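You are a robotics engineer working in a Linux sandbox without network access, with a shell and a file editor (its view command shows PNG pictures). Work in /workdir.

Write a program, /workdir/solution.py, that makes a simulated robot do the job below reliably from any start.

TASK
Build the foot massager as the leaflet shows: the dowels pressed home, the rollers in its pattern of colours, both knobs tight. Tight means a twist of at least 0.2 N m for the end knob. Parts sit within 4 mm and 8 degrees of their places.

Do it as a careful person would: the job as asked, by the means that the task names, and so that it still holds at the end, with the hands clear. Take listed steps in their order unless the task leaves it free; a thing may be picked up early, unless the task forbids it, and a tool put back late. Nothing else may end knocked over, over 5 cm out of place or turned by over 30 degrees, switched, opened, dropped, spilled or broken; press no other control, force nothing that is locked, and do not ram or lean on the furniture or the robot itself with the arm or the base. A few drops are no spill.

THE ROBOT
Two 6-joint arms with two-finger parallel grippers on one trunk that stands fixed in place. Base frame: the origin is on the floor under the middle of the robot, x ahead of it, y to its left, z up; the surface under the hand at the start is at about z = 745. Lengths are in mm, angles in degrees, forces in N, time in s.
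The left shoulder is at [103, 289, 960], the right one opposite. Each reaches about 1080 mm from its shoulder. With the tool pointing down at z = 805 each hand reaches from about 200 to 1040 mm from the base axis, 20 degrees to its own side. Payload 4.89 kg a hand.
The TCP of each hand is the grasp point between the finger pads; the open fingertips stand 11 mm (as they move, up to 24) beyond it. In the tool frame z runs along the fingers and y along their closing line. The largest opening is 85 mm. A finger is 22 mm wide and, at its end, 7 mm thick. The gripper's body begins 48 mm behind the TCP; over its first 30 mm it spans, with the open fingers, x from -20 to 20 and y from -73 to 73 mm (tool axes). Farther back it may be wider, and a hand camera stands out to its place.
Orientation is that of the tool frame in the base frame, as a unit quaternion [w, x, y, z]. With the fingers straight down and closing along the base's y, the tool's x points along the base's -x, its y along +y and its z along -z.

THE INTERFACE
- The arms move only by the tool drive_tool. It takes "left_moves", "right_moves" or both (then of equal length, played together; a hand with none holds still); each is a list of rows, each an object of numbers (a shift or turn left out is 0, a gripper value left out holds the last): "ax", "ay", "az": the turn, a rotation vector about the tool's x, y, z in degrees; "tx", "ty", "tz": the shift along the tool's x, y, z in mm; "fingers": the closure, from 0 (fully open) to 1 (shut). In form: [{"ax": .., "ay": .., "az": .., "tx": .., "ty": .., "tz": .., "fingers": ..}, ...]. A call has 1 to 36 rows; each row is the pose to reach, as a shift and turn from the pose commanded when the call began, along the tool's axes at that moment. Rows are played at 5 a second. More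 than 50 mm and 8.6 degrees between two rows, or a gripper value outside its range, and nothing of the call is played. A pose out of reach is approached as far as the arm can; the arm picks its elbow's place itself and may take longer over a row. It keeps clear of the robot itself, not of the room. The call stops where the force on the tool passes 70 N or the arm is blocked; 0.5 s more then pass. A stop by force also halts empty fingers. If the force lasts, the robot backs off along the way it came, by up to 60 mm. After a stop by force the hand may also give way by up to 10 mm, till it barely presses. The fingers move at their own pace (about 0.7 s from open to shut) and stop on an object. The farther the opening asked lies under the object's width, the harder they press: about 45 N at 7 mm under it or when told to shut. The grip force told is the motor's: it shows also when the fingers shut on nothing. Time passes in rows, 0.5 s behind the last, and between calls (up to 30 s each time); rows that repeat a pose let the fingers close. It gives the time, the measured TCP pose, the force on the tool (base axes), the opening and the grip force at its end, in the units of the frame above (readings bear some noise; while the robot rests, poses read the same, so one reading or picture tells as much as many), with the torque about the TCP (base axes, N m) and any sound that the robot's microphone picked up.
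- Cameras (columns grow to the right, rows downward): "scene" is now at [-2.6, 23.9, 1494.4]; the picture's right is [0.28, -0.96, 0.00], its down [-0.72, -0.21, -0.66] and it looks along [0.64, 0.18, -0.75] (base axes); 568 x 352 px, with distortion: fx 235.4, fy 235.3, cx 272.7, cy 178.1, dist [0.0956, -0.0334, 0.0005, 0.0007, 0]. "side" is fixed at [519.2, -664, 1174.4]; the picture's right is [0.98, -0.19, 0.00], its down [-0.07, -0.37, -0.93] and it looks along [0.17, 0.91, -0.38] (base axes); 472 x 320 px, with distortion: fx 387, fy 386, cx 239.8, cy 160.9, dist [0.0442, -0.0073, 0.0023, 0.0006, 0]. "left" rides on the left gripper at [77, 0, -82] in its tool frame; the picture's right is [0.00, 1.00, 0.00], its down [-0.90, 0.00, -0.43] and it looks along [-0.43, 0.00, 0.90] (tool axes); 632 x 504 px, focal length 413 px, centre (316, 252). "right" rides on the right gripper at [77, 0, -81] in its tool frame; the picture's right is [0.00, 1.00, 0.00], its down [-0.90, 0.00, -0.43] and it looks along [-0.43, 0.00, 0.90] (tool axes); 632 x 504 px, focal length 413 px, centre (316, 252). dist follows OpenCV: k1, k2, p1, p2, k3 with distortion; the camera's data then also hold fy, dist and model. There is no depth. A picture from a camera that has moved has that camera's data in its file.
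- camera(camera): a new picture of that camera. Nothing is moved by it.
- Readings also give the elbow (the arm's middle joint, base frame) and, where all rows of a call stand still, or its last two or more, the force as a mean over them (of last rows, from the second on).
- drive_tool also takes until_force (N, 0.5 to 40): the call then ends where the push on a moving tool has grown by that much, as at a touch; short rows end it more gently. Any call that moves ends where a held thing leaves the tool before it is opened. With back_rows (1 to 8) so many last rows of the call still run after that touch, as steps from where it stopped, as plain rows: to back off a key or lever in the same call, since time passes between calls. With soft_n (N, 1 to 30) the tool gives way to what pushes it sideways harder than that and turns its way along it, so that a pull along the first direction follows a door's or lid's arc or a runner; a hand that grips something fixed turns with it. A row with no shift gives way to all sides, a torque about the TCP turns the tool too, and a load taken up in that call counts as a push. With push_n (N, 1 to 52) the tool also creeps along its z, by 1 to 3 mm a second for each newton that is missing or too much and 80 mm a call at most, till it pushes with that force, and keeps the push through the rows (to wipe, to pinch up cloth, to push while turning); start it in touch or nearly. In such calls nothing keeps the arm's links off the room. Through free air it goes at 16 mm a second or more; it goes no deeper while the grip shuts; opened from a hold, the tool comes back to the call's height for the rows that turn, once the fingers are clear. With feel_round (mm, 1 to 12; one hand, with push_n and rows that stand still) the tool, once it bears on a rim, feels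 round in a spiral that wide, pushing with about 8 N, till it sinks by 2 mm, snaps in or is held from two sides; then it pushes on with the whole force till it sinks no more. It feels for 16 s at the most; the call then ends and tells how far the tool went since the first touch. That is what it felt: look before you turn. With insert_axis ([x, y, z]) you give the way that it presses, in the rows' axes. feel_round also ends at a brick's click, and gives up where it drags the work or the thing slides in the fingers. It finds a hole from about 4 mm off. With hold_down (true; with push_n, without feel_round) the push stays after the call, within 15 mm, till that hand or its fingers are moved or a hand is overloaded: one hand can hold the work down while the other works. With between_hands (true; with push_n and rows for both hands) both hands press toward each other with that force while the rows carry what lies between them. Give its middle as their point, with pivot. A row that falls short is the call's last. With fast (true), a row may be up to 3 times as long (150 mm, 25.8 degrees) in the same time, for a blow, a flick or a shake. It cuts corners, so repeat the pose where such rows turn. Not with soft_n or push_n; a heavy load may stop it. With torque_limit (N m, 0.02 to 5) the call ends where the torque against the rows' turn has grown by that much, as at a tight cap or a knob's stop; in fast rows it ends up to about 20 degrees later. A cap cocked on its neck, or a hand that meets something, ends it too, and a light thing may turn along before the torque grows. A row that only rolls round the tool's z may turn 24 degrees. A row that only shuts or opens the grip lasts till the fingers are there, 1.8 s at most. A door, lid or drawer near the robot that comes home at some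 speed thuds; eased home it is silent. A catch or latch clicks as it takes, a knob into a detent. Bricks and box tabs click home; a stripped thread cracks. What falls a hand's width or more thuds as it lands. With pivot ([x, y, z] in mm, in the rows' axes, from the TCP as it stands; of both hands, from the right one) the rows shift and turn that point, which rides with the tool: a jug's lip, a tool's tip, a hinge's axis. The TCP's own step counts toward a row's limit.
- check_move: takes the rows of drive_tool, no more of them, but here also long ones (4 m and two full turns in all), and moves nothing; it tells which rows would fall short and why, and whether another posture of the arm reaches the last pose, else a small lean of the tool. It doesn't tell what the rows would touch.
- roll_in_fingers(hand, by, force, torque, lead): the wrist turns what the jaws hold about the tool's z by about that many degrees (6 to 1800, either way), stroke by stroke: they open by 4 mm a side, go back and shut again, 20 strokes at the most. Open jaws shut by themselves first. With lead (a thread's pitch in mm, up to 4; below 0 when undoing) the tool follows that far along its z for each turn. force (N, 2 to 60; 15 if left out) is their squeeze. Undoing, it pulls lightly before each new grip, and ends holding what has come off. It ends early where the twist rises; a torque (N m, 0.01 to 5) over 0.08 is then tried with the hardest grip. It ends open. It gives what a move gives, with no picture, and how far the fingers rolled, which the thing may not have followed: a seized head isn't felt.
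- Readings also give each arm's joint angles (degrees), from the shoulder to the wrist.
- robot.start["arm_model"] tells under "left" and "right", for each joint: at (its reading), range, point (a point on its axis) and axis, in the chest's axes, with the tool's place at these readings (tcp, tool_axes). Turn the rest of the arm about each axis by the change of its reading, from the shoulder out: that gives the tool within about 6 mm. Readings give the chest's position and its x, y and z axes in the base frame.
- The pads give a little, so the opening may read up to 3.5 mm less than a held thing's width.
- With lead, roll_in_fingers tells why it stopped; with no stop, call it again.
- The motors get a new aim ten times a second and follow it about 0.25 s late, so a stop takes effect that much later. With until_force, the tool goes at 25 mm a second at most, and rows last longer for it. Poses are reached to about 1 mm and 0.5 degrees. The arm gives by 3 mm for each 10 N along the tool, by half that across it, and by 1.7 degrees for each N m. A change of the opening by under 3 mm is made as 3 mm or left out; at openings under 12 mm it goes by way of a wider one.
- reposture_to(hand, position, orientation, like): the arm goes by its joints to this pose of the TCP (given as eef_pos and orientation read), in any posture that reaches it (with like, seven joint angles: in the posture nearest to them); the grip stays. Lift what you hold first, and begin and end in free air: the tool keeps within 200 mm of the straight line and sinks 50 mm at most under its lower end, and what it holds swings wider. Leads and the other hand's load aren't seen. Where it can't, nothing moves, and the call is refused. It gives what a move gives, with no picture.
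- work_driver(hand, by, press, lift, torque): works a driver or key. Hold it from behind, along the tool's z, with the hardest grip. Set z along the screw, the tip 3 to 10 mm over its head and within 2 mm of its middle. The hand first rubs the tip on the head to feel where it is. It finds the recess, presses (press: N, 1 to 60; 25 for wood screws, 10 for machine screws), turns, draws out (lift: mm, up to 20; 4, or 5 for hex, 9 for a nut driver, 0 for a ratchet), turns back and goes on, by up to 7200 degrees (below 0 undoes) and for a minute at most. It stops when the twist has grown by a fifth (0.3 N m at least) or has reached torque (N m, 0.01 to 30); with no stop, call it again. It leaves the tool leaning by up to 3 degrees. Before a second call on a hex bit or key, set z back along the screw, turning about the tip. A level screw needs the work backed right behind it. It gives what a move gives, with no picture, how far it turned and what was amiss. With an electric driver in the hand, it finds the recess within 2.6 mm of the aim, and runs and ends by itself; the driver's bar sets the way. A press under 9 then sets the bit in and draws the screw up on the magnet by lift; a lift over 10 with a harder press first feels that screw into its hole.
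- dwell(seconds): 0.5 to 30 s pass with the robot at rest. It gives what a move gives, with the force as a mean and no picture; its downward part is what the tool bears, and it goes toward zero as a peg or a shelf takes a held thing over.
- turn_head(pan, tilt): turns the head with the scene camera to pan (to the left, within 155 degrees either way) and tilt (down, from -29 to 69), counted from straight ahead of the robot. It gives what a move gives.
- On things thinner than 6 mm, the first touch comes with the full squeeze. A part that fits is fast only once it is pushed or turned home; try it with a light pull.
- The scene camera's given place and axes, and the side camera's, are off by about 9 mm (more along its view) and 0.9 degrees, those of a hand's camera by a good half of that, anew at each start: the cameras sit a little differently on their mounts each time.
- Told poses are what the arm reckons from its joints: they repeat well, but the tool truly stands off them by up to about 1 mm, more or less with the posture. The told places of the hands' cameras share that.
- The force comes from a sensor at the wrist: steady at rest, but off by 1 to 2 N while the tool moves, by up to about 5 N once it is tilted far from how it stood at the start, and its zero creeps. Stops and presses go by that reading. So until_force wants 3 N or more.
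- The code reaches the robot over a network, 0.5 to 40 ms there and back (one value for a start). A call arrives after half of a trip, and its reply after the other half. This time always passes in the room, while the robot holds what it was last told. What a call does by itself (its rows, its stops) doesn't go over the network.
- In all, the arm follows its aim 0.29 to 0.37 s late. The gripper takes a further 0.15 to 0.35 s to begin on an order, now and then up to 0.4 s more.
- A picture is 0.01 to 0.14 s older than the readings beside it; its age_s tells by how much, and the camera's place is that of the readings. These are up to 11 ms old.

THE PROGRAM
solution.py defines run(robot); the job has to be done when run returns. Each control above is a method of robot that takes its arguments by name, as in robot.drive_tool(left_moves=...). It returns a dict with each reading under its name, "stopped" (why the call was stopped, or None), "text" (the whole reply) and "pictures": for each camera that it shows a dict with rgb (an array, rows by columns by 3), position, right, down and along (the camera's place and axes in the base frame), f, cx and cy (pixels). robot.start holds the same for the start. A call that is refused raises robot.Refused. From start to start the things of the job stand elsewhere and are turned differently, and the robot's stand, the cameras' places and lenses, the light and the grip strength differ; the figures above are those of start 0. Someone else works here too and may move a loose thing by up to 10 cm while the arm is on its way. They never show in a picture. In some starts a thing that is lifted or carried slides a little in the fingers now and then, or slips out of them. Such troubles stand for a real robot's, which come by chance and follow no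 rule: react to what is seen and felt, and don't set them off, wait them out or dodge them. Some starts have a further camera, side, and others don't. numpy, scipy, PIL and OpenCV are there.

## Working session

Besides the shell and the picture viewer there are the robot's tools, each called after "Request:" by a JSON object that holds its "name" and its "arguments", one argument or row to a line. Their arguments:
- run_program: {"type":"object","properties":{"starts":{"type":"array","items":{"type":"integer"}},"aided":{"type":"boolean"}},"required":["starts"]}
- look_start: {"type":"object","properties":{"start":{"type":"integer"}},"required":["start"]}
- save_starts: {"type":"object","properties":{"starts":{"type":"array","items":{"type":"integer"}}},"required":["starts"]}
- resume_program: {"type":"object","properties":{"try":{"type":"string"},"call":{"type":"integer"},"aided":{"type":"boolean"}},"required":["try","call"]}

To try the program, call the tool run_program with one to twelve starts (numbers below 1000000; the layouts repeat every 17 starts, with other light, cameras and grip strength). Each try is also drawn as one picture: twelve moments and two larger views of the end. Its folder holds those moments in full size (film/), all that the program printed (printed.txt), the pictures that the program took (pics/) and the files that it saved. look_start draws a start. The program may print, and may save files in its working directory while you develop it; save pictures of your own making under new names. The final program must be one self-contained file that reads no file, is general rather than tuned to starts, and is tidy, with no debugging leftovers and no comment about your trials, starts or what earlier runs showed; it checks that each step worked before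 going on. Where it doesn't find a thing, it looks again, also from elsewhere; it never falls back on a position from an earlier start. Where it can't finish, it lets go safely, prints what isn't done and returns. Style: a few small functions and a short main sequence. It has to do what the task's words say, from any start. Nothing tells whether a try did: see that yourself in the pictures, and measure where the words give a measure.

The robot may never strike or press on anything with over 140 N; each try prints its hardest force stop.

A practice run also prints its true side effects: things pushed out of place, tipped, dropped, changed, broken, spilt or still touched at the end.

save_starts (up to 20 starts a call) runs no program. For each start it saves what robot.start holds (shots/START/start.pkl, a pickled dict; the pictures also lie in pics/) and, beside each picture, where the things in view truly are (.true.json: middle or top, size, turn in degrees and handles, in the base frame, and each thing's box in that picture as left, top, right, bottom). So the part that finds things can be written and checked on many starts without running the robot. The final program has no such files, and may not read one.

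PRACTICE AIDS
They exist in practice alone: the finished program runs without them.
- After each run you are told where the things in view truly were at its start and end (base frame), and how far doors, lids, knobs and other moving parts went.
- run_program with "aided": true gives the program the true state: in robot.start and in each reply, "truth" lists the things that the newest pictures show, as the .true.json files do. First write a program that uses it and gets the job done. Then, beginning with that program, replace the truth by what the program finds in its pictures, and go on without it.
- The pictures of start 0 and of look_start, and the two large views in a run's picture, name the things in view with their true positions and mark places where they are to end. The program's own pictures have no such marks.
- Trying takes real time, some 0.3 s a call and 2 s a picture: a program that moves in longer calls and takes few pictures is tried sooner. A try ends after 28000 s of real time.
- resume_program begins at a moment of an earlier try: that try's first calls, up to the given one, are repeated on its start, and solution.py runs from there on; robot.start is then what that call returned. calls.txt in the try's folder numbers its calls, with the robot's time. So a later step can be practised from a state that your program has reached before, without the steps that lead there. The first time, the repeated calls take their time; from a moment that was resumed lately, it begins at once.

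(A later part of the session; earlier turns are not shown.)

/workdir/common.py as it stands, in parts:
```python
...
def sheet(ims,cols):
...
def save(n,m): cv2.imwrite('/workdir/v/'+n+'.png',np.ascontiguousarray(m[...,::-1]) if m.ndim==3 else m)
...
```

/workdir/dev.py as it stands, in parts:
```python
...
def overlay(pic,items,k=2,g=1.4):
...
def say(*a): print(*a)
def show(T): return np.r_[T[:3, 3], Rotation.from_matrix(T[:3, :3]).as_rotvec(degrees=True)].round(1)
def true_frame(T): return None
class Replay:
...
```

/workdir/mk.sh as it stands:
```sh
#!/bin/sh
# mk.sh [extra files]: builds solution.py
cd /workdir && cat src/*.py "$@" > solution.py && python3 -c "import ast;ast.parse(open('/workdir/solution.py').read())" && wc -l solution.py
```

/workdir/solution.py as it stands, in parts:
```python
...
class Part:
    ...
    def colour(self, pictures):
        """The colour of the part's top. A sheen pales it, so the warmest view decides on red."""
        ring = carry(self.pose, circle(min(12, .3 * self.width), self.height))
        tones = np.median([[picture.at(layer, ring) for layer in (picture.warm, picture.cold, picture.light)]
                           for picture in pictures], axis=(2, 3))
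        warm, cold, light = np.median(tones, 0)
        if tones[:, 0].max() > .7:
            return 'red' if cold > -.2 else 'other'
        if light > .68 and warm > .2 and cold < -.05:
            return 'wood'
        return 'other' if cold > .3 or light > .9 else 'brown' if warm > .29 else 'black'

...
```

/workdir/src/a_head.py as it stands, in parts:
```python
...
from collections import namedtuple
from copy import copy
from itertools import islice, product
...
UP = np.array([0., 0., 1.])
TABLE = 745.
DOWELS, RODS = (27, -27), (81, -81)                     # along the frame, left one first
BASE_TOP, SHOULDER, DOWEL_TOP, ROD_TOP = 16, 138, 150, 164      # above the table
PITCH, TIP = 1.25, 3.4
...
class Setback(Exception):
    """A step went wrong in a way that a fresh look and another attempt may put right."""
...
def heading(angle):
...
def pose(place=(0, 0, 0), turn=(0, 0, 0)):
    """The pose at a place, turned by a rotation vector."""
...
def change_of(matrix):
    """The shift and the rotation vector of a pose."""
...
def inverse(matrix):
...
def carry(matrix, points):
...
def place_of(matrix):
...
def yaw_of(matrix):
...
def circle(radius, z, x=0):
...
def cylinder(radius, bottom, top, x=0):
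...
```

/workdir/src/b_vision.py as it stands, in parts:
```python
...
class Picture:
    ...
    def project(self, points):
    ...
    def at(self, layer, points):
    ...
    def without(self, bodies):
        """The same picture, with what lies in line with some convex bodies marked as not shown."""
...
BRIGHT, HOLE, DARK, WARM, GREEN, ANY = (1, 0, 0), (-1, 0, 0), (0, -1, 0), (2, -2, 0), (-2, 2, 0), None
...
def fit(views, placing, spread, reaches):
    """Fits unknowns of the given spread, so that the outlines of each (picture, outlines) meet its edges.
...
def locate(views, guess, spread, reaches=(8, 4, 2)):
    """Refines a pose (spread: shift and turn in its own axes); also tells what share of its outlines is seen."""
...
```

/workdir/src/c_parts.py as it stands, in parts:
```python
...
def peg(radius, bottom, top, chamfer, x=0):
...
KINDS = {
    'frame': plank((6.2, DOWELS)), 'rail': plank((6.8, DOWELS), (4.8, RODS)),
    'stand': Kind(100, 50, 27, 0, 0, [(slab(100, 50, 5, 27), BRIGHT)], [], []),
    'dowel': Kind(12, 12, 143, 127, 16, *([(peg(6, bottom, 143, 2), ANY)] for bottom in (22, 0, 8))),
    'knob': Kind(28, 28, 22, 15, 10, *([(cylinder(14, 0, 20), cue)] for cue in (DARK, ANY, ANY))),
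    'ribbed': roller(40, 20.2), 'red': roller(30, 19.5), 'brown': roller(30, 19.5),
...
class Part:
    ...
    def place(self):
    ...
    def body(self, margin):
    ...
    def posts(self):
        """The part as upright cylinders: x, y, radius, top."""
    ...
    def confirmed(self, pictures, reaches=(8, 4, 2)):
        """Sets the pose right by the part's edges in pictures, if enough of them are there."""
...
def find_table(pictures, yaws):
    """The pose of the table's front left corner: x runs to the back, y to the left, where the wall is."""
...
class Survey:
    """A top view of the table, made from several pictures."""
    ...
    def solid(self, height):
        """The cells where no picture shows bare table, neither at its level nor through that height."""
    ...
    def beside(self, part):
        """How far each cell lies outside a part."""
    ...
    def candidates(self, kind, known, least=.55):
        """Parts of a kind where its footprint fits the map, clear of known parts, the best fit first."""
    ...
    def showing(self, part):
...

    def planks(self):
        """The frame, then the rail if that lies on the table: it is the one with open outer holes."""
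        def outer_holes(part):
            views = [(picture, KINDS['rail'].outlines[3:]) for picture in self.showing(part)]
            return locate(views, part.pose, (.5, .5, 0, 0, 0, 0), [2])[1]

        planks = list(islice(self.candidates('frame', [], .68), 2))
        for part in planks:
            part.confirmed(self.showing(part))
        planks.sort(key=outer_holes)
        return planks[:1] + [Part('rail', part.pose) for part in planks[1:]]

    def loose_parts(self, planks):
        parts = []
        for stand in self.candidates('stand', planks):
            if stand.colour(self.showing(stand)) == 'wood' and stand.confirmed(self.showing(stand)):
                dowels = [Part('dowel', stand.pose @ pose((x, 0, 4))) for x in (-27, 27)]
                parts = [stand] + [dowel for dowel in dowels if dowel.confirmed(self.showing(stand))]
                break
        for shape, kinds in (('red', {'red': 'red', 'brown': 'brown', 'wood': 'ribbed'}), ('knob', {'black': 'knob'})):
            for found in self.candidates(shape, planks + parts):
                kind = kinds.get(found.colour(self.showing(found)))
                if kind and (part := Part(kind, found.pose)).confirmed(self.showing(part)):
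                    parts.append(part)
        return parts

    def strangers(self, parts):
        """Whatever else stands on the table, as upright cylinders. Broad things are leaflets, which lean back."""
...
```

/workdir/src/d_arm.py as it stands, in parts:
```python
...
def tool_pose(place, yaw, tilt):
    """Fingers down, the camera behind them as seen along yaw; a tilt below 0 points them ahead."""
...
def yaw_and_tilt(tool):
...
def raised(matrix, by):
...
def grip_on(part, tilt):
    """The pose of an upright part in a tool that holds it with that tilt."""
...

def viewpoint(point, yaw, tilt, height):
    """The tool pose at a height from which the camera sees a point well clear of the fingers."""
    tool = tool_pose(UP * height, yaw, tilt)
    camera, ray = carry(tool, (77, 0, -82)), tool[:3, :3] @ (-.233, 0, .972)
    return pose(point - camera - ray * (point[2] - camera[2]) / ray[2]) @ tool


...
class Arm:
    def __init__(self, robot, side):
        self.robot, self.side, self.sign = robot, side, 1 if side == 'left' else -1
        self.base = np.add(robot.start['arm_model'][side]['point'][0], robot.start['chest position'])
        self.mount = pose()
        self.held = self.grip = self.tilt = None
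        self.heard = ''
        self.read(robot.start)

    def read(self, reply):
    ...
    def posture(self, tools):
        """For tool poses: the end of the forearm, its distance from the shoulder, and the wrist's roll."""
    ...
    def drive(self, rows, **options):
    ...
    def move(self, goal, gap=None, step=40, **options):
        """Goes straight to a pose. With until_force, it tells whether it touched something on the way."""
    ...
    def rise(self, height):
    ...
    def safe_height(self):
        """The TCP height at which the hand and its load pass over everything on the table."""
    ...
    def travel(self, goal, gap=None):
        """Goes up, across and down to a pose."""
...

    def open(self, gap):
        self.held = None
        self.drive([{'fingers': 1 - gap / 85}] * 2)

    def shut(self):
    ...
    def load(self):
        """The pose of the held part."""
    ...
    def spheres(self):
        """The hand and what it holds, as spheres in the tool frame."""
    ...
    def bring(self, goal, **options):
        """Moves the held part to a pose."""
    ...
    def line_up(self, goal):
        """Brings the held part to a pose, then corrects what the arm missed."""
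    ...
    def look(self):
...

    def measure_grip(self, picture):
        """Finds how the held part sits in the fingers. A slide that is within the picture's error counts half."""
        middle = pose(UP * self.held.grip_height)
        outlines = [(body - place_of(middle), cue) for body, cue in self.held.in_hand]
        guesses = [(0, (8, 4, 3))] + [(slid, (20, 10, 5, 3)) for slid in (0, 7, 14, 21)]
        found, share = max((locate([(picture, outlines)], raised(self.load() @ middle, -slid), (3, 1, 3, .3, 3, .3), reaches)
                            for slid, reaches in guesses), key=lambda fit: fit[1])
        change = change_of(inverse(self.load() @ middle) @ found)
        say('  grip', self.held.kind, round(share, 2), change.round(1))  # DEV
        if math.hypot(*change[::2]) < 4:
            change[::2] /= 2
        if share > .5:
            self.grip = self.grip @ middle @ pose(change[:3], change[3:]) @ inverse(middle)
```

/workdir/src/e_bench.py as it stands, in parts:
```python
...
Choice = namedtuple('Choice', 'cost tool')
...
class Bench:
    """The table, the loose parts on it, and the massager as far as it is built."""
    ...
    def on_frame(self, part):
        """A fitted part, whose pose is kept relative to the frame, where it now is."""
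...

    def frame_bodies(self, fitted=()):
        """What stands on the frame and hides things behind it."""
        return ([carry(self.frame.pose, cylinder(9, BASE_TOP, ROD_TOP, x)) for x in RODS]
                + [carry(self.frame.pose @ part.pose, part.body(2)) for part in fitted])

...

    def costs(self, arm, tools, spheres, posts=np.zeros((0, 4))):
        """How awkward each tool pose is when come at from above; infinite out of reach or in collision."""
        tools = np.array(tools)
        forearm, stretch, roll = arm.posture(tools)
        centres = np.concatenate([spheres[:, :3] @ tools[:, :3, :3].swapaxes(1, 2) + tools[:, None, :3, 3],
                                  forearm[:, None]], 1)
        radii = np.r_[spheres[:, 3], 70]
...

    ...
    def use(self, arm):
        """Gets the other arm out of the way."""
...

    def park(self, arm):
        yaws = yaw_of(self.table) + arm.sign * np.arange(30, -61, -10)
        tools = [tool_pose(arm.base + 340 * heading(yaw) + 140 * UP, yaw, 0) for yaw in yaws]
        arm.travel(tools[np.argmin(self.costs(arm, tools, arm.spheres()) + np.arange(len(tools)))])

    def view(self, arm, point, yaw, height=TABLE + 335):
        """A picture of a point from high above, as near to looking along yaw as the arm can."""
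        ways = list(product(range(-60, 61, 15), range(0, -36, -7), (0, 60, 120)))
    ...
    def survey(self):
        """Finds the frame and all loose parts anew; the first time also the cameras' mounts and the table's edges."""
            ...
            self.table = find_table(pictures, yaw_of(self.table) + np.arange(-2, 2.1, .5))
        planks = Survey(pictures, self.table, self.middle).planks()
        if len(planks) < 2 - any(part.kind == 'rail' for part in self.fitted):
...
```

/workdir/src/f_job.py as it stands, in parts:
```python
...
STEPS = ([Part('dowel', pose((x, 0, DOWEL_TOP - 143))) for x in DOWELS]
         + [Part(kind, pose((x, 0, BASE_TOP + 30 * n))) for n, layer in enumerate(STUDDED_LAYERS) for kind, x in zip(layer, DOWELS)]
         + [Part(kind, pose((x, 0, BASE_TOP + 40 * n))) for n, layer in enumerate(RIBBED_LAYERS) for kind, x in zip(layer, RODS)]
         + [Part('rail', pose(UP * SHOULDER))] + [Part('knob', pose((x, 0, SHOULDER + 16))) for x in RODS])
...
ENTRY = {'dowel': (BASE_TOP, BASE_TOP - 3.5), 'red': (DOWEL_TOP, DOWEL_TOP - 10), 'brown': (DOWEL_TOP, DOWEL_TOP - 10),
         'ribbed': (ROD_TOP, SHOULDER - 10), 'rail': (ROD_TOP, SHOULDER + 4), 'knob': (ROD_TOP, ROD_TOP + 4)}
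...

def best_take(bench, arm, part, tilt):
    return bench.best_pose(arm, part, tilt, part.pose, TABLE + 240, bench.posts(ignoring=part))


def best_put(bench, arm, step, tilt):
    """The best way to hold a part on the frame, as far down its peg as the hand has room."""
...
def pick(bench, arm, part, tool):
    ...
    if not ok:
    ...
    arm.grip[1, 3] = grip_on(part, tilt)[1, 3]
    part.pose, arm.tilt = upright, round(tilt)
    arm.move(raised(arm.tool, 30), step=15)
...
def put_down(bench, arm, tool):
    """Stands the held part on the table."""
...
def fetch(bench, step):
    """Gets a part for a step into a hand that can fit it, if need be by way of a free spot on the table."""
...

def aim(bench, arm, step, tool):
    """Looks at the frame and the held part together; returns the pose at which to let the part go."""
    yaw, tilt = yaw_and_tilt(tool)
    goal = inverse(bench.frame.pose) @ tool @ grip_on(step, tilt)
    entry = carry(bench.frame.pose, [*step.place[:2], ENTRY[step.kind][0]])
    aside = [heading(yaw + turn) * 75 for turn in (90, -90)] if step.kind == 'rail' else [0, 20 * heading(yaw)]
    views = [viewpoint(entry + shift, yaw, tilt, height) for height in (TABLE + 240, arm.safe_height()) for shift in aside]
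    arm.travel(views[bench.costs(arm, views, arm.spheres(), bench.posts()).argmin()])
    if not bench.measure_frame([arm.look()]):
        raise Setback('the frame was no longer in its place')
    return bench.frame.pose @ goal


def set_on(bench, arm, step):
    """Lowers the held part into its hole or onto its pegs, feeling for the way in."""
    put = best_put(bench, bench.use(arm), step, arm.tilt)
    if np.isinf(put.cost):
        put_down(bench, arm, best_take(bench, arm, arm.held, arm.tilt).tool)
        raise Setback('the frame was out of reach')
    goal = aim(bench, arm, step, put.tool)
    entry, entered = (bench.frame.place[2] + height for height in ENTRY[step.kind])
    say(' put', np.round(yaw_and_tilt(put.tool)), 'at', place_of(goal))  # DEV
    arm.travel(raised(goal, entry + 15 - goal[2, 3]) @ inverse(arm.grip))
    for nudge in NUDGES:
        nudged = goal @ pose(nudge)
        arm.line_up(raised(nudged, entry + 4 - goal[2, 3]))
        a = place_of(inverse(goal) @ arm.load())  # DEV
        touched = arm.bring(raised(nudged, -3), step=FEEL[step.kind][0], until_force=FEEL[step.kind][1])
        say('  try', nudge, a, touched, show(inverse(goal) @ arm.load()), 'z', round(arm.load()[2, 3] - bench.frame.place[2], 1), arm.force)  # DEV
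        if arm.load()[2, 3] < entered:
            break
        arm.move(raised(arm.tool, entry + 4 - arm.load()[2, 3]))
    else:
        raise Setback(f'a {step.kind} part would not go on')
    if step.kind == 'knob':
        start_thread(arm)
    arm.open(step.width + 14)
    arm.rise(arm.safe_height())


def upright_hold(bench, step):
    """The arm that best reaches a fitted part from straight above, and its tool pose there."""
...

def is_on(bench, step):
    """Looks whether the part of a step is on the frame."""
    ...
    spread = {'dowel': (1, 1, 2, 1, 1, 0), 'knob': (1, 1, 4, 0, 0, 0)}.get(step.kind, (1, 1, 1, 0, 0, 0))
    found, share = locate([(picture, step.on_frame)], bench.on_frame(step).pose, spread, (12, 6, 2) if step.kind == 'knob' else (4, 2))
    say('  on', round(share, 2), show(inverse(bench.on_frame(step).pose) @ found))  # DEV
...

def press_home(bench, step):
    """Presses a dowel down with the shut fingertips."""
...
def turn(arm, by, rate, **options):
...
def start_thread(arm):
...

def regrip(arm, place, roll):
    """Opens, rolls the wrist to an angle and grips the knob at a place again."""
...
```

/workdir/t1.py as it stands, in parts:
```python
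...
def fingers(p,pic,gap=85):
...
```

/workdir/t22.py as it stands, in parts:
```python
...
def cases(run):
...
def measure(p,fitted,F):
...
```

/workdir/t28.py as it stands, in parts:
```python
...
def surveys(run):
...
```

```bash
cd /workdir; python3 - <<'E'
import re
def sub(f,a,b,new):
    s=open(f).read(); i=s.index(a); j=s.index(b,i) if b else len(s); open(f,'w').write(s[:i]+new+s[j:])
def rep(f,a,b):
    s=open(f).read(); assert a in s,a; open(f,'w').write(s.replace(a,b))
E_='/workdir/src/e_bench.py'; C='/workdir/src/c_parts.py'; D='/workdir/src/d_arm.py'; F='/workdir/src/f_job.py'
sub(E_,"    def frame_bodies","    def costs",'''    def seen_from_above(self, picture, frame, fitted, height):
        """A picture without what the pegs and the fitted parts hide of the frame at some height."""
        bodies = [cylinder(8, 0, ROD_TOP, x) for x in RODS] + [carry(part.pose, part.body(2)) for part in fitted]
        return picture.without(carry(frame, body.clip((-np.inf, -np.inf, height))) for body in bodies if body[:, 2].max() > height + 5)

    def fit_frame(self, pictures, guess, fitted):
        """The frame's pose by its base and by what is uppermost on each peg, and the share of these that is seen."""
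        outlines = {BASE_TOP: list(KINDS['frame'].outlines), ROD_TOP: []}
        for x in DOWELS + RODS:
            stack = [part for part in fitted if part.kind == 'rail' or part.place[0] == x]
            covers = [part for part in stack if part.kind != 'dowel']
            covered = max([BASE_TOP] + [part.place[2] + part.height for part in covers])
            for part in covers[-1:]:
                outlines.setdefault(covered, []).extend((carry(part.pose, body), cue) for body, cue in part.on_frame)
            pegs = [(6, covered, SHOULDER), (TIP, max(covered, SHOULDER), ROD_TOP)] if x in RODS else [(6, covered, DOWEL_TOP)] * bool(stack)
            outlines[ROD_TOP] += [(peg(radius, bottom - 1, top, radius / 4, x), ANY) for radius, bottom, top in pegs if top - bottom > 20]
            if x in DOWELS and stack and covered < DOWEL_TOP:
                outlines[ROD_TOP].append((circle(4, DOWEL_TOP, x), BRIGHT))
        views = [(self.seen_from_above(picture, guess, fitted, height), outlines[height])
                 for picture in pictures for height in outlines if outlines[height]]
        return locate(views, pose([*guess[:2, 3], TABLE], UP * yaw_of(guess)), (5, 5, .7, 0, 0, 3), (12, 6, 3, 2))

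    def measure_frame(self, pictures, added=()):
        """Sets the frame's pose right, if it is seen where it was."""
        found, share = self.fit_frame(pictures, self.frame.pose, self.fitted + list(added))
        say('  frame', round(share, 2), show(inverse(self.frame.pose) @ found)[[0, 1, 2, 5]], 'truth', true_frame(found))  # DEV
        if share > .5:
            self.frame.pose = found
        return share > .5

''')
sub(E_,"    def park","    def view",'''    def park(self, arm):
        """Takes a hand up beside the head, where the other arm passes under it."""
        yaws = yaw_of(self.table) + arm.sign * np.arange(10, -61, -10)
        tools = [tool_pose(arm.base + 240 * heading(yaw) + 460 * UP, yaw, 0) for yaw in yaws]
        arm.travel(tools[np.argmin(self.costs(arm, tools, arm.spheres()) + np.arange(len(tools)))])

''')
sub(E_,"        planks = Survey(pictures, self.table, self.middle).planks()",None,'''        self.find_planks(Survey(pictures, self.table, self.middle))
        chart = Survey([self.seen_from_above(picture, self.frame.pose, self.fitted, BASE_TOP) for picture in pictures],
                       self.table, self.middle)
        self.parts += chart.loose_parts([self.frame] + self.parts)
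        self.strangers = chart.strangers([self.frame] + self.parts)
        self.map = chart  # DEV

    def find_planks(self, chart):
        """The frame is the plank that has its rods; another one is the rail."""
        planks, fits = list(islice(chart.candidates('frame', [], .6), 3)), []
        for plank in planks:
            plank.confirmed(chart.showing(plank))
            if heading(yaw_of(plank.pose)) @ self.table[:3, 1] < 0:
                plank.pose = plank.pose @ pose(turn=UP * 180)
            fits.append((*self.fit_frame(chart.showing(plank), plank.pose, self.fitted), plank))
        say('  planks', [(place_of(f[0]), round(f[1], 2)) for f in fits])  # DEV
        found, share, frame = max(fits, key=lambda fit: fit[1], default=(None, 0, None))
        rails = [Part('rail', plank.pose) for plank in planks if plank is not frame]
        rails = [rail for rail in rails if rail.confirmed(chart.showing(rail))]
        if share < .5 or not (rails or self.fitted):
            raise Setback('the frame and the rail were not both found')
        self.frame, self.parts = Part('frame', found), rails[:1]


''')
sub(C,"    def planks(self):","    def loose_parts","")
rep(D,"self.held = self.grip = self.tilt = None","self.held = self.grip = self.first_grip = self.tilt = None")
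sub(D,"    def measure_grip",None,'''    def measure_grip(self, picture):
        """Finds how the held part sits in the fingers. A slide that is within the picture's error counts half."""
        middle = pose(UP * self.held.grip_height)
        outlines = [(body - place_of(middle), cue) for body, cue in self.held.in_hand]
        guesses = [(0, (8, 4, 3))] + [(slid, (20, 10, 5, 3)) for slid in (0, 7, 14, 21)]
        found, share = max((locate([(picture, outlines)], raised(self.load() @ middle, -slid), (3, 1, 3, .3, 3, .3), reaches)
                            for slid, reaches in guesses), key=lambda fit: fit[1])
        change = change_of(inverse(self.tool @ self.first_grip @ middle) @ found)
        say('  grip', self.held.kind, round(share, 2), change.round(1))  # DEV
        change[:3:2] -= np.clip(change[:3:2] / 2, -1.5, 1.5)
        change[4] -= np.clip(change[4] / 2, -1, 1)
        if share > .5:
            self.grip = self.first_grip @ middle @ pose(change[:3], change[3:]) @ inverse(middle)


''')
rep(F,"    part.pose, arm.tilt = upright, round(tilt)","    part.pose, arm.first_grip, arm.tilt = upright, arm.grip, round(tilt)")
sub(F,"FEEL = ","def best_take",'''# How a part is lowered: mm a row, and the forces at which to stop, one after the other.
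FEEL = {'dowel': (1.5, [14]), 'red': (5, [9]), 'brown': (5, [9]), 'ribbed': (4, [10]), 'rail': (1.5, [4, 12]), 'knob': (2, [5])}
NUDGES = [pose()] + [pose(2 * heading(angle)) for angle in (0, 180, 60, 240, 120, 300)]
TWISTS = [pose(turn=UP * angle) for angle in (1, -1)]


''')
sub(F,"def aim(","def upright_hold",'''def aim(bench, arm, step, tool):
    """Looks at the frame and the held part together; returns the pose at which to let the part go."""
    yaw, tilt = yaw_and_tilt(tool)
    goal = inverse(bench.frame.pose) @ tool @ grip_on(step, tilt)
    spots = [(50, 75), (-50, 75), (-50, -75), (50, -75)] if step.kind == 'rail' else [step.place[:2]]
    views = []
    for spot in carry(bench.frame.pose, [(x, y, ENTRY[step.kind][0]) for x, y in spots]):
        tools = [viewpoint(spot + ahead * heading(yaw), yaw, tilt, height)
                 for height in (TABLE + 240, arm.safe_height()) for ahead in (0, 20, -20)]
        costs = bench.costs(arm, tools, arm.spheres(), bench.posts())
        views.append(Choice(costs.min(), tools[costs.argmin()]))
    pictures = []
    for view in [view for view in views if np.isfinite(view.cost)] or views[:1]:
        arm.travel(view.tool)
        pictures.append(arm.look())
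    if not bench.measure_frame(pictures):
        raise Setback('the frame was no longer in its place')
    return bench.frame.pose @ goal


def feel_in(arm, goal, entry, entered):
    """Lowers the held part from its entry height toward a pose. Where it does not enter, it is lifted clear again."""
    hover, (speed, forces) = raised(goal, entry + 4 - goal[2, 3]), FEEL[arm.held.kind]
    arm.line_up(hover)
    weight = arm.force[2]
    for force in forces:
        touched = arm.bring(raised(goal, -3), step=speed, until_force=force)
        say('  try', touched, show(inverse(goal) @ arm.load()), 'z', round(arm.load()[2, 3] - TABLE, 1), arm.force)  # DEV
        if not touched or arm.load()[2, 3] > entry - 3:
            break
    if arm.load()[2, 3] < entered:
        return True
    arm.look()
    arm.bring(hover)
    jammed = arm.force[2] < weight - 5
    if jammed:
        say('  JAMMED', arm.force)  # DEV
        arm.bring(goal, step=speed, until_force=20)
    return jammed


def set_on(bench, arm, step):
    """Lowers the held part into its hole or onto its pegs, feeling for the way in."""
    put = best_put(bench, bench.use(arm), step, arm.tilt)
    if np.isinf(put.cost):
        put_down(bench, arm, best_take(bench, arm, arm.held, arm.tilt).tool)
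        raise Setback('the frame was out of reach')
    goal = aim(bench, arm, step, put.tool)
    entry, entered = (bench.frame.place[2] + height for height in ENTRY[step.kind])
    say(' put', np.round(yaw_and_tilt(put.tool)), 'at', place_of(goal))  # DEV
    arm.travel(raised(goal, entry + 15 - goal[2, 3]) @ inverse(arm.grip))
    if not any(feel_in(arm, goal @ nudge, entry, entered) for nudge in NUDGES + TWISTS * (step.kind == 'rail')):
        raise Setback(f'a {step.kind} part would not go on')
    if step.kind == 'knob':
        start_thread(arm)
    arm.open(step.width + 14)
    arm.rise(arm.safe_height())


''')
rep(F,"""    found, share = locate([(picture, step.on_frame)], bench.on_frame(step).pose,""","""    picture = bench.seen_from_above(picture, bench.frame.pose, bench.fitted, step.place[2] + step.height)
    found, share = locate([(picture, step.on_frame)], bench.on_frame(step).pose,""")
E
cat > t29.py <<'E'
from t24 import *
dev.say=lambda *a:None
for run in sys.argv[1:]:
    P=[];A=[];Fs=[]
    for L,p,fitted,t in cases(run):
        if L['fn']!='view' or not fitted or len(fitted)==len(L['fitted']): continue
        F,sh=measure(p,fitted,L['frame']); Fs.append(round(sh,2)); b=Bench.__new__(Bench)
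        def on(step,fitted):
            q=b.seen_from_above(p,F,fitted,step.place[2]+step.height)
            spread = {'dowel': (1, 1, 2, 1, 1, 0), 'knob': (1, 1, 4, 0, 0, 0)}.get(step.kind, (1, 1, 1, 0, 0, 0))
            return round(float(locate([(q,step.on_frame)],F@step.pose,spread,(12, 6, 2) if step.kind == 'knob' else (4,2))[1]),2)
        P.append(on(fitted[-1],fitted[:-1]))
        nxt=[s for s in STEPS[len(fitted):] if s.place[0]==fitted[-1].place[0] or s.kind=='rail']
        if nxt: A.append(on(nxt[0],fitted))
    print(run,'\n frame',*Fs,'\n present',*P,'\n absent',*A)
E
python3 t29.py 016_start12 016_start16 016_start9 016_start1; python3 t22.py 016_start12 016_start9 | awk '$1>=13'
```

```text
016_start12 
 frame 0.85 0.83 0.85 0.79 0.81 0.85 0.8 0.77 0.76 0.7 0.69 0.77 0.69 0.65 0.76 0.7 
 present 0.93 0.96 0.89 0.85 0.88 0.93 0.9 0.9 0.91 0.87 0.77 0.72 0.68 0.79 0.77 0.77 
 absent 0.05 0.0 0.15 0.15 0.18 0.29 0.16 0.27 0.03 0.09 0.17 0.11 0.21 0.19 0.02 0.03
016_start16 
 frame 0.89 0.81 0.82 0.86 0.79 
 present 0.84 0.9 0.94 0.92 0.91 
 absent 0.0 0.0 0.17 0.3 0.15
016_start9 
 frame 0.84 0.74 0.83 0.84 0.79 0.68 0.77 0.77 0.83 0.65 0.8 0.73 0.77 0.79 0.84 0.6 
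 present 0.88 0.8 0.91 0.96 0.9 0.84 0.92 0.81 0.9 0.87 0.88 0.81 0.81 0.72 0.82 0.82 
 absent 0.06 0.0 0.27 0.38 0.17 0.24 0.24 0.16 0.23 0.12 0.26 0.18 0.26 0.26 0.02 0.22
016_start1 
 frame 0.89 0.8 0.8 0.84 0.74 0.73 0.78 0.75 0.78 0.67 0.79 0.72 0.72 0.73 0.76 0.78 1.0 0.93 
 present 0.87 0.9 0.85 0.89 0.93 0.83 0.9 0.93 0.9 0.86 0.91 0.75 0.83 0.86 1.0 0.79 1.0 0.82 
 absent 0.0 0.0 0.15 0.19 0.21 0.26 0.24 0.31 0.08 0.04 0.12 0.21 0.04 0.3 0.14 0.04
13 l v [-0.9   1.6   1.1   0.5   0.69] [-0.9  1.6  1.2  0.4  0.7]
13 l a [-3.    2.2  -0.4  -0.2   0.64] [-3.    2.2  -0.3  -0.3   0.64]
14 l v [-1.5   1.2  -0.5  -0.2   0.65] [-1.5   1.2  -0.5  -0.2   0.64]
14 l a [ 0.3   1.6   1.1  -0.3   0.59] [ 0.4   1.6   1.1  -0.3   0.59]
15 l v [-1.    1.7   1.1   0.2   0.76] [-0.9   1.7   1.    0.2   0.74]
15 r a [-1.5   1.5   0.2   0.    0.71] [-1.3   1.4   0.1   0.1   0.71]
16 r v [-0.5  1.3 -0.8 -0.1  0.7] [-0.4   1.3  -0.7  -0.1   0.68]
16 l a [-2.3   1.8   0.9   0.3   0.75] [-2.3   1.8   0.9   0.3   0.76]
13 l v [-1.5   1.1   0.4  -0.4   0.77] [-1.5   1.1   0.4  -0.4   0.77]
13 r a [-0.2   1.8   0.3  -0.6   0.76] [-0.2   1.8   0.3  -0.6   0.77]
14 r v [0.1  1.3  0.1  0.5  0.79] [0.1  1.3  0.1  0.5  0.78]
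14 l a [-1.2   0.4   0.9   0.6   0.71] [-1.2   0.4   0.9   0.6   0.71]
15 l v [-1.6   1.3   0.3  -0.2   0.84] [-1.6   1.3   0.3  -0.2   0.83]
15 l a [-1.9   2.    0.5   0.1   0.69] [-1.9   2.8   0.5   0.6   0.69]
16 l v [-2.6  1.8  0.5  0.4  0.6] [-2.6   1.7   0.7   0.3   0.58]
16 l a [-1.7   1.9   1.5  -0.2   0.64] [-1.7   1.9   1.5  -0.2   0.64]
```

```bash
cd /workdir; cat > ed.py <<'E'
def sub(f,a,b,new):
    s=open(f).read(); i=s.index(a); j=s.index(b,i) if b else len(s); open(f,'w').write(s[:i]+new+s[j:])
def rep(f,a,b):
    s=open(f).read(); assert a in s,a; open(f,'w').write(s.replace(a,b))
A,B,C,D,E,F=['/workdir/src/'+n+'.py' for n in 'a_head b_vision c_parts d_arm e_bench f_job'.split()]
E
python3 - <<'X'
from ed import *
rep(E,"""        if share > .5:
            self.frame.pose = found
        return share > .5""","""        if share > .46:
            self.frame.pose = found
        return share > .46""")
rep(D,"""    def open(self, gap):
        self.held = None
        self.drive([{'fingers': 1 - gap / 85}] * 2)""","""    def open(self, gap, lift=0):
        self.held = None
        self.drive([{'fingers': 1 - gap / 85}, {'tz': -lift}])""")
sub(F,"def is_on","def press_home",'''def height_on_frame(bench, step):
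    """Looks how far the part of a step stands above its place on the frame; None if it is not there."""
    top = bench.on_frame(step).place + UP * step.height
    views = (bench.view(arm, top, yaw_and_tilt(arm.tool)[0], TABLE + 240)
             for arm in sorted(bench.arms, key=lambda arm: arm is not bench.working))
    picture = next(filter(None, views), None)
    if not picture or not bench.measure_frame([picture], [step]) and not bench.measure_frame([picture]):
        raise Setback('the frame was not seen in its place')
    picture = bench.seen_from_above(picture, bench.frame.pose, bench.fitted, step.place[2] + step.height)
    spread = {'dowel': (1, 1, 2, 1, 1, 0), 'knob': (1, 1, 4, 0, 0, 0)}.get(step.kind, (1, 1, 1, 0, 0, 0))
    expected = bench.on_frame(step).pose
    found, share = locate([(picture, step.on_frame)], expected, spread, (12, 6, 2) if step.kind == 'knob' else (4, 2))
    say('  on', round(share, 2), show(inverse(expected) @ found))  # DEV
    return found[2, 3] - expected[2, 3] if share > .52 else None


''')
sub(F,"def regrip",None,'''def regrip(arm, tool, roll):
    """Opens, rolls the wrist back to an angle and grips the knob again, no lower than a tool pose."""
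    place = [*tool[:2, 3], max(arm.tool[2, 3], tool[2, 3])]
    arm.open(40, lift=5)
    turn(arm, roll - arm.posture(arm.tool)[2], 24)
    arm.move(tool_pose(place, yaw_and_tilt(arm.tool)[0], 0))
    arm.shut()
    if abs(arm.gap - KINDS['knob'].width) > 3:
        raise Setback('the fingers missed a knob')


def tighten(bench, step):
    """Screws a knob down stroke by stroke. Pressing on it keeps the frame from turning along."""
    arm, tool = upright_hold(bench, step)
    arm.travel(raised(tool, 30), 40)
    arm.move(raised(tool, 6), until_force=5)
    tight = False
    for _ in range(12):
        regrip(arm, tool, -160)
        if turn(arm, 320, 9, push_n=10, torque_limit=.15):
            regrip(arm, tool, 0)
            arm.drive([{}] * 6, push_n=14)
            if tight := turn(arm, 25, 1.2, push_n=14, torque_limit=.33):
                break
    arm.open(42, lift=5)
    arm.rise(arm.safe_height())
    height = height_on_frame(bench, step)
    if not tight or height is None or height > 3.5:
        raise Setback('a knob did not come down tight')


def clear_hands(bench):
    for arm in bench.arms:
        if not arm.held and arm.gap < 75:
            arm.open(min(arm.gap + 12, 85))
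        arm.rise(arm.safe_height())


def do_step(bench, step):
    """Fits a part and makes it fast. After a setback it takes stock of the table and tries again."""
    for arm in bench.arms:
        arm.heard = ''
    for attempt in range(6):
        try:
            if attempt:
                clear_hands(bench)
            if attempt or not bench.frame:
                bench.survey()
                say('  survey', dict(__import__('collections').Counter(p.kind for p in bench.parts)))  # DEV
            if not attempt or any(arm.held for arm in bench.arms) or height_on_frame(bench, step) is None:
                set_on(bench, fetch(bench, step), step)
                if height_on_frame(bench, step) is None:
                    raise Setback(f'a {step.kind} part did not stay in its place')
            if step.kind == 'dowel':
                press_home(bench, step)
            if step.kind == 'knob':
                tighten(bench, step)
            bench.fitted.append(step)
            return True
        except (Setback, bench.robot.Refused) as setback:
            say('SETBACK', len(bench.robot.calls), setback)  # DEV
            print('Setback:', setback)
            if attempt == 2: break  # DEV
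    return False


def leave(bench):
    """Puts back what is still held and takes the hands away."""
    for arm in bench.arms:
        with suppress(Setback):
            if arm.held:
                put_down(bench, arm, arm.held.pose @ inverse(arm.grip))
            clear_hands(bench)
            bench.park(arm)


def run(robot):
    bench = Bench(robot)
    for step in STEPS:
        say('STEP', step.kind, step.place, 'call', len(robot.calls), 't', robot.t)  # DEV
        if not do_step(bench, step):
            print('Not done:', ', '.join(step.kind for step in STEPS[len(bench.fitted):]))
            break
    leave(bench)


''')
rep(A,"from copy import copy","from contextlib import suppress\nfrom copy import copy")
X
cat > t30.py <<'E'
from t28 import *
from collections import Counter
def offline(run,S,Ls,b):
    P=pictures(run,S,Ls); b.fitted=[Part(*f) for f in S[0]['fitted']]; b.sweep=lambda:{0:P}; b.strangers=np.zeros((0,4))
    b.survey(); return P
if __name__=='__main__':
  dev.say=print
  for run in sys.argv[1:]:
    SS,Ls=surveys(run); b=Bench(Replay(run))
    for k,S in enumerate(SS):
        if not k: b.table=find_table(pictures(run,S,Ls),yaw_of(b.table)+np.arange(-2,2.1,.5))
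        try: offline(run,S,Ls,b)
        except Setback as e: print(e); continue
        T={tuple(t['centre']):t for L in S for t in L['truth'] or []}
        odd=[(p.kind,p.place,round(p.share,2)) for p in b.parts if p.kind in('red','brown','ribbed') and min(np.linalg.norm(p.place[:2]-c[:2]) for c in T if p.kind in T[c]['name'])>8]
        print(run,S[0]['n'],len(b.fitted),dict(Counter(p.kind for p in b.parts)),odd)
E
time python3 t30.py 016_start12 016_start16
```

```text
  planks [(array([912.88, 191.95, 745.67]), np.float64(0.56)), (array([714.6 , 128.74, 747.07]), np.float64(0.9))]
016_start12 3 0 {'rail': 1, 'stand': 1, 'dowel': 2, 'ribbed': 6, 'red': 4, 'brown': 4, 'knob': 2} []
  planks [(array([913.36, 192.32, 745.24]), np.float64(0.31)), (array([714.42, 128.39, 746.67]), np.float64(0.81))]
016_start12 135 4 {'rail': 1, 'stand': 1, 'ribbed': 7, 'red': 3, 'brown': 3, 'knob': 2} [('ribbed', array([ 826.82, -391.62,  745.  ]), np.float64(0.66))]
  planks [(array([714.58, 127.89, 745.03]), np.float64(0.78))]
016_start12 427 16 {'stand': 1, 'knob': 2} []
  planks [(array([713.68, 127.31, 745.78]), np.float64(0.76))]
016_start12 454 16 {'stand': 1, 'knob': 2} []
  planks [(array([663.71, 194.24, 743.34]), np.float64(0.62)), (array([508.66, 107.65, 745.59]), np.float64(0.96))]
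016_start16 3 0 {'rail': 1, 'stand': 1, 'dowel': 2, 'ribbed': 6, 'red': 4, 'brown': 4, 'knob': 2} []
  planks [(array([663.62, 194.23, 743.93]), np.float64(0.4)), (array([509.12, 107.52, 744.93]), np.float64(0.87))]
016_start16 108 3 {'rail': 1, 'stand': 1, 'ribbed': 6, 'red': 4, 'brown': 3, 'knob': 2} []
  planks [(array([664.12, 193.33, 742.71]), np.float64(0.38)), (array([508.94, 107.23, 745.21]), np.float64(0.82))]
016_start16 143 3 {'rail': 1, 'stand': 1, 'ribbed': 6, 'red': 4, 'brown': 3, 'knob': 2} []
  planks [(array([663.51, 194.28, 743.79]), np.float64(0.36)), (array([509.45, 107.36, 744.63]), np.float64(0.85))]
016_start16 213 5 {'rail': 1, 'stand': 1, 'brown': 3, 'ribbed': 6, 'red': 2, 'knob': 2} []
  planks [(array([664.09, 193.01, 743.34]), np.float64(0.37)), (array([509.2 , 107.04, 744.92]), np.float64(0.73))]
016_start16 246 5 {'rail': 1, 'stand': 1, 'ribbed': 6, 'brown': 3, 'red': 2, 'knob': 2} []
real	0m25.850s
user	0m24.829s
sys	0m0.676s
```

```bash
cd /workdir; cat > t31.py <<'E'
from t30 import *
dev.say=lambda *a:None
for run in sys.argv[1:]:
    SS,Ls=surveys(run); b=Bench(Replay(run))
    for k,S in enumerate(SS):
        if not k: b.table=find_table(pictures(run,S,Ls),yaw_of(b.table)+np.arange(-2,2.1,.5))
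        try: P=offline(run,S,Ls,b)
        except Setback as e: continue
        tall=b.map.solid(90)
        print(run,S[0]['n'],{k:[(round(float(p.share),2),round(float(tall[b.map.beside(p)<-5].mean()),1)) for p in b.parts if p.kind==k] for k in ('ribbed','knob')},'stud min',round(min([p.share for p in b.parts if p.kind in('red','brown')]+[9]),2))
        for p in b.parts:
            if p.kind=='ribbed' and np.linalg.norm(p.place[:2]-[827,-392])<9:
                ims=[]
                for q in b.map.showing(p):
                    u=(q.project([p.place+UP*30])[0]*3).astype(int); im=np.pad(overlay(q,[(p.pose,p.outlines)],3),((250,250),(250,250),(0,0)))
                    ims.append(im[u[1]:u[1]+500,u[0]:u[0]+500])
                save('a',sheet(ims,3))
E
python3 t31.py 016_start12 016_start16 016_start9
```

```text
016_start12 3 {'ribbed': [(0.62, 0.0), (0.85, 0.0), (0.92, 0.0), (0.81, 0.0), (0.86, 0.0), (0.76, 1.0)], 'knob': [(0.82, 0.0), (0.88, 0.0)]} stud min 0.67
016_start12 135 {'ribbed': [(0.75, 0.2), (0.76, 0.0), (0.78, 0.1), (0.87, 0.0), (1.0, 0.0), (0.85, 1.0), (0.66, 0.2)], 'knob': [(1.0, 0.0), (0.88, 0.0)]} stud min 0.78
016_start12 427 {'ribbed': [], 'knob': [(0.77, 0.0), (0.82, 0.0)]} stud min 9
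016_start12 454 {'ribbed': [], 'knob': [(1.0, 0.0), (0.97, 0.0)]} stud min 9
016_start16 3 {'ribbed': [(0.98, 0.0), (0.99, 0.0), (1.0, 0.0), (0.92, 0.2), (0.84, 0.0), (0.85, 0.0)], 'knob': [(1.0, 0.0), (0.99, 0.1)]} stud min 0.74
016_start16 108 {'ribbed': [(1.0, 0.2), (1.0, 0.0), (0.9, 0.0), (1.0, 0.0), (1.0, 0.0), (0.93, 0.0)], 'knob': [(0.99, 0.0), (0.99, 0.4)]} stud min 0.77
016_start16 143 {'ribbed': [(0.86, 0.0), (0.92, 0.0), (0.78, 0.0), (0.96, 0.0), (0.99, 0.0), (0.79, 0.1)], 'knob': [(0.89, 0.0), (0.81, 0.2)]} stud min 0.7
016_start16 213 {'ribbed': [(0.98, 0.0), (0.97, 0.0), (0.98, 0.0), (0.99, 0.0), (0.95, 0.0), (0.94, 0.0)], 'knob': [(1.0, 0.0), (0.96, 0.0)]} stud min 0.84
016_start16 246 {'ribbed': [(0.83, 0.0), (0.84, 0.0), (0.82, 0.0), (0.89, 0.0), (0.85, 0.0), (0.82, 0.0)], 'knob': [(0.81, 0.0), (0.8, 0.0)]} stud min 0.69
016_start9 3 {'ribbed': [(0.9, 0.1), (0.97, 0.0), (0.9, 0.0), (1.0, 0.0), (1.0, 0.0), (1.0, 0.0)], 'knob': [(0.94, 0.0), (0.91, 0.0)]} stud min 0.8
```

View /workdir/v/a.png

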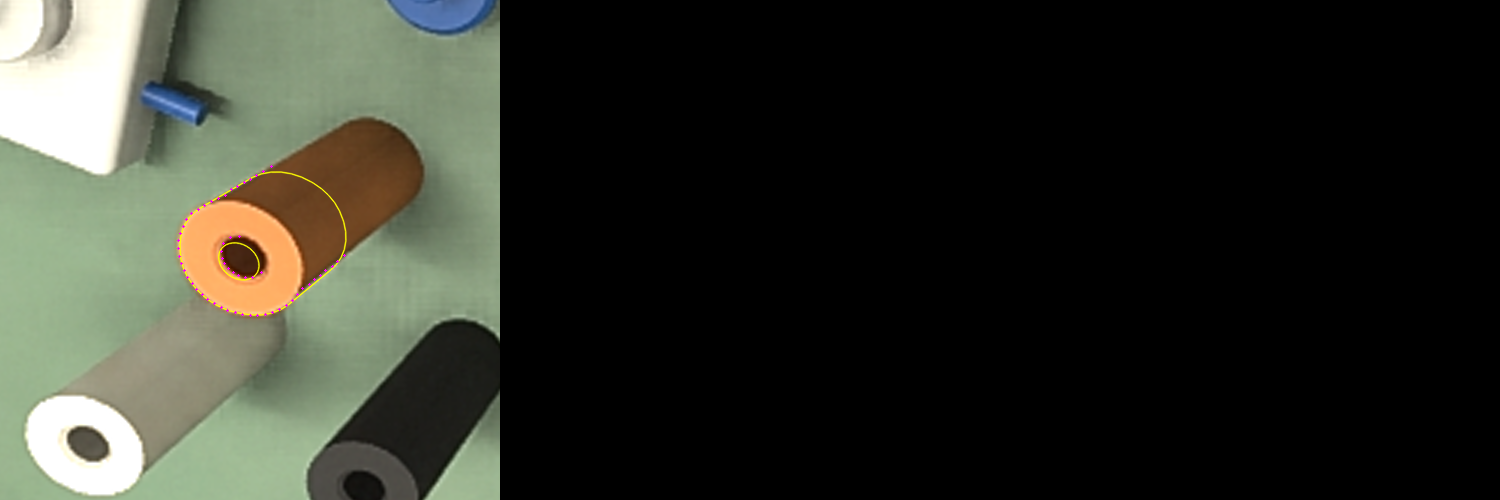

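```bash
cd /workdir; cat > t32.py <<'E'
from t30 import *
dev.say=lambda *a:None
def tones(p,pics):
    ring = carry(p.pose, circle(min(12, .3 * p.width), p.height))
    return np.median(np.median([[q.at(l, ring) for l in (q.warm, q.cold, q.light)] for q in pics], axis=(2, 3)),0)
for run in sys.argv[1:]:
    SS,Ls=surveys(run); b=Bench(Replay(run))
    for k,S in enumerate(SS[:2]):
        if not k: b.table=find_table(pictures(run,S,Ls),yaw_of(b.table)+np.arange(-2,2.1,.5))
        try: P=offline(run,S,Ls,b)
        except Setback as e: continue
        print(run,S[0]['n'],[(len(b.map.showing(p)),*tones(p,b.map.showing(p)).round(2).tolist()) for p in b.parts if p.kind in('ribbed','stand')])
E
python3 t32.py 016_start12 016_start16 016_start9 016_start1
```

```text
016_start12 3 [(7, 0.3799999952316284, -0.23000000417232513, 1.159999966621399), (4, 0.33000001311302185, -0.15000000596046448, 1.1200000047683716), (4, 0.3499999940395355, -0.1899999976158142, 1.0299999713897705), (6, 0.36000001430511475, -0.23000000417232513, 1.149999976158142), (4, 0.3199999928474426, -0.18000000715255737, 1.350000023841858), (6, 0.3400000035762787, -0.23000000417232513, 1.309999942779541), (7, 0.3400000035762787, -0.20999999344348907, 1.4299999475479126)]
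016_start12 135 [(7, 0.3700000047683716, -0.23000000417232513, 1.3700000047683716), (3, 0.33000001311302185, -0.14000000059604645, 1.1200000047683716), (5, 0.3499999940395355, -0.1899999976158142, 1.2000000476837158), (4, 0.3100000023841858, -0.15000000596046448, 1.2699999809265137), (7, 0.3700000047683716, -0.23000000417232513, 1.159999966621399), (3, 0.3400000035762787, -0.23000000417232513, 1.2699999809265137), (5, 0.3400000035762787, -0.20999999344348907, 1.4500000476837158), (1, 0.5699999928474426, -0.30000001192092896, 1.100000023841858)]
016_start16 3 [(6, 0.3499999940395355, -0.20999999344348907, 1.100000023841858), (4, 0.3100000023841858, -0.12999999523162842, 1.2699999809265137), (4, 0.3100000023841858, -0.1599999964237213, 1.2899999618530273), (6, 0.33000001311302185, -0.1899999976158142, 1.3200000524520874), (8, 0.33000001311302185, -0.20000000298023224, 1.409999966621399), (7, 0.3400000035762787, -0.2199999988079071, 1.1699999570846558), (4, 0.3400000035762787, -0.20999999344348907, 1.0499999523162842)]
016_start16 108 [(5, 0.3499999940395355, -0.20000000298023224, 1.2000000476837158), (2, 0.3100000023841858, -0.14000000059604645, 1.2200000286102295), (5, 0.3100000023841858, -0.15000000596046448, 1.350000023841858), (7, 0.3400000035762787, -0.20999999344348907, 1.1100000143051147), (3, 0.3199999928474426, -0.1899999976158142, 1.3200000524520874), (6, 0.33000001311302185, -0.1899999976158142, 1.4500000476837158), (8, 0.3499999940395355, -0.2199999988079071, 1.2300000190734863)]
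016_start9 3 [(6, 0.3799999952316284, -0.23999999463558197, 1.0800000429153442), (3, 0.3199999928474426, -0.15000000596046448, 1.2799999713897705), (4, 0.33000001311302185, -0.17000000178813934, 1.1799999475479126), (3, 0.33000001311302185, -0.20000000298023224, 1.3200000524520874), (4, 0.36000001430511475, -0.2199999988079071, 1.1399999856948853), (3, 0.3199999928474426, -0.17000000178813934, 1.3899999856948853), (2, 0.3499999940395355, -0.20999999344348907, 0.8899999856948853)]
016_start1 3 [(5, 0.38999998569488525, -0.23999999463558197, 1.0299999713897705), (2, 0.3199999928474426, -0.14000000059604645, 1.190000057220459), (4, 0.3400000035762787, -0.18000000715255737, 1.2200000286102295), (3, 0.3400000035762787, -0.18000000715255737, 1.3300000429153442), (6, 0.36000001430511475, -0.2199999988079071, 1.309999942779541), (6, 0.3700000047683716, -0.2199999988079071, 1.1299999952316284), (5, 0.3400000035762787, -0.20000000298023224, 1.3600000143051147)]
```

```bash
cd /workdir; python3 - <<'X'
from ed import *
rep(C,"if light > .68 and warm > .2 and cold < -.05:","if light > .68 and .2 < warm < .48 and cold < -.05:")
rep(C,"'other' if cold > .3 or light > .9 else","'other' if abs(cold) > .27 or light > .9 else")
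X
python3 t30.py 016_start12 016_start16 016_start9 016_start1 | grep -v planks | cut -c1-150; ./mk.sh devlog.py; python3 -m pyflakes solution.py 2>&1 | head
```

```text
016_start12 3 0 {'rail': 1, 'stand': 1, 'dowel': 2, 'ribbed': 6, 'red': 4, 'brown': 4, 'knob': 2} []
016_start12 135 4 {'rail': 1, 'stand': 1, 'ribbed': 6, 'red': 3, 'brown': 3, 'knob': 2} []
016_start12 427 16 {'stand': 1, 'knob': 2} []
016_start12 454 16 {'stand': 1, 'knob': 2} []
016_start16 3 0 {'rail': 1, 'stand': 1, 'dowel': 2, 'ribbed': 6, 'red': 4, 'brown': 4, 'knob': 2} []
016_start16 108 3 {'rail': 1, 'stand': 1, 'ribbed': 6, 'red': 4, 'brown': 3, 'knob': 2} []
016_start16 143 3 {'rail': 1, 'stand': 1, 'ribbed': 6, 'red': 4, 'brown': 3, 'knob': 2} []
016_start16 213 5 {'rail': 1, 'stand': 1, 'brown': 3, 'ribbed': 6, 'red': 2, 'knob': 2} []
016_start16 246 5 {'rail': 1, 'stand': 1, 'ribbed': 6, 'brown': 3, 'red': 2, 'knob': 2} []
016_start9 3 0 {'rail': 1, 'stand': 1, 'dowel': 2, 'red': 4, 'ribbed': 6, 'brown': 4, 'knob': 2} []
the frame and the rail were not both found
the frame and the rail were not both found
016_start1 3 0 {'rail': 1, 'stand': 1, 'dowel': 2, 'ribbed': 6, 'brown': 2, 'red': 3, 'knob': 1} []
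1105 solution.py
python3.13: No module named pyflakes
```

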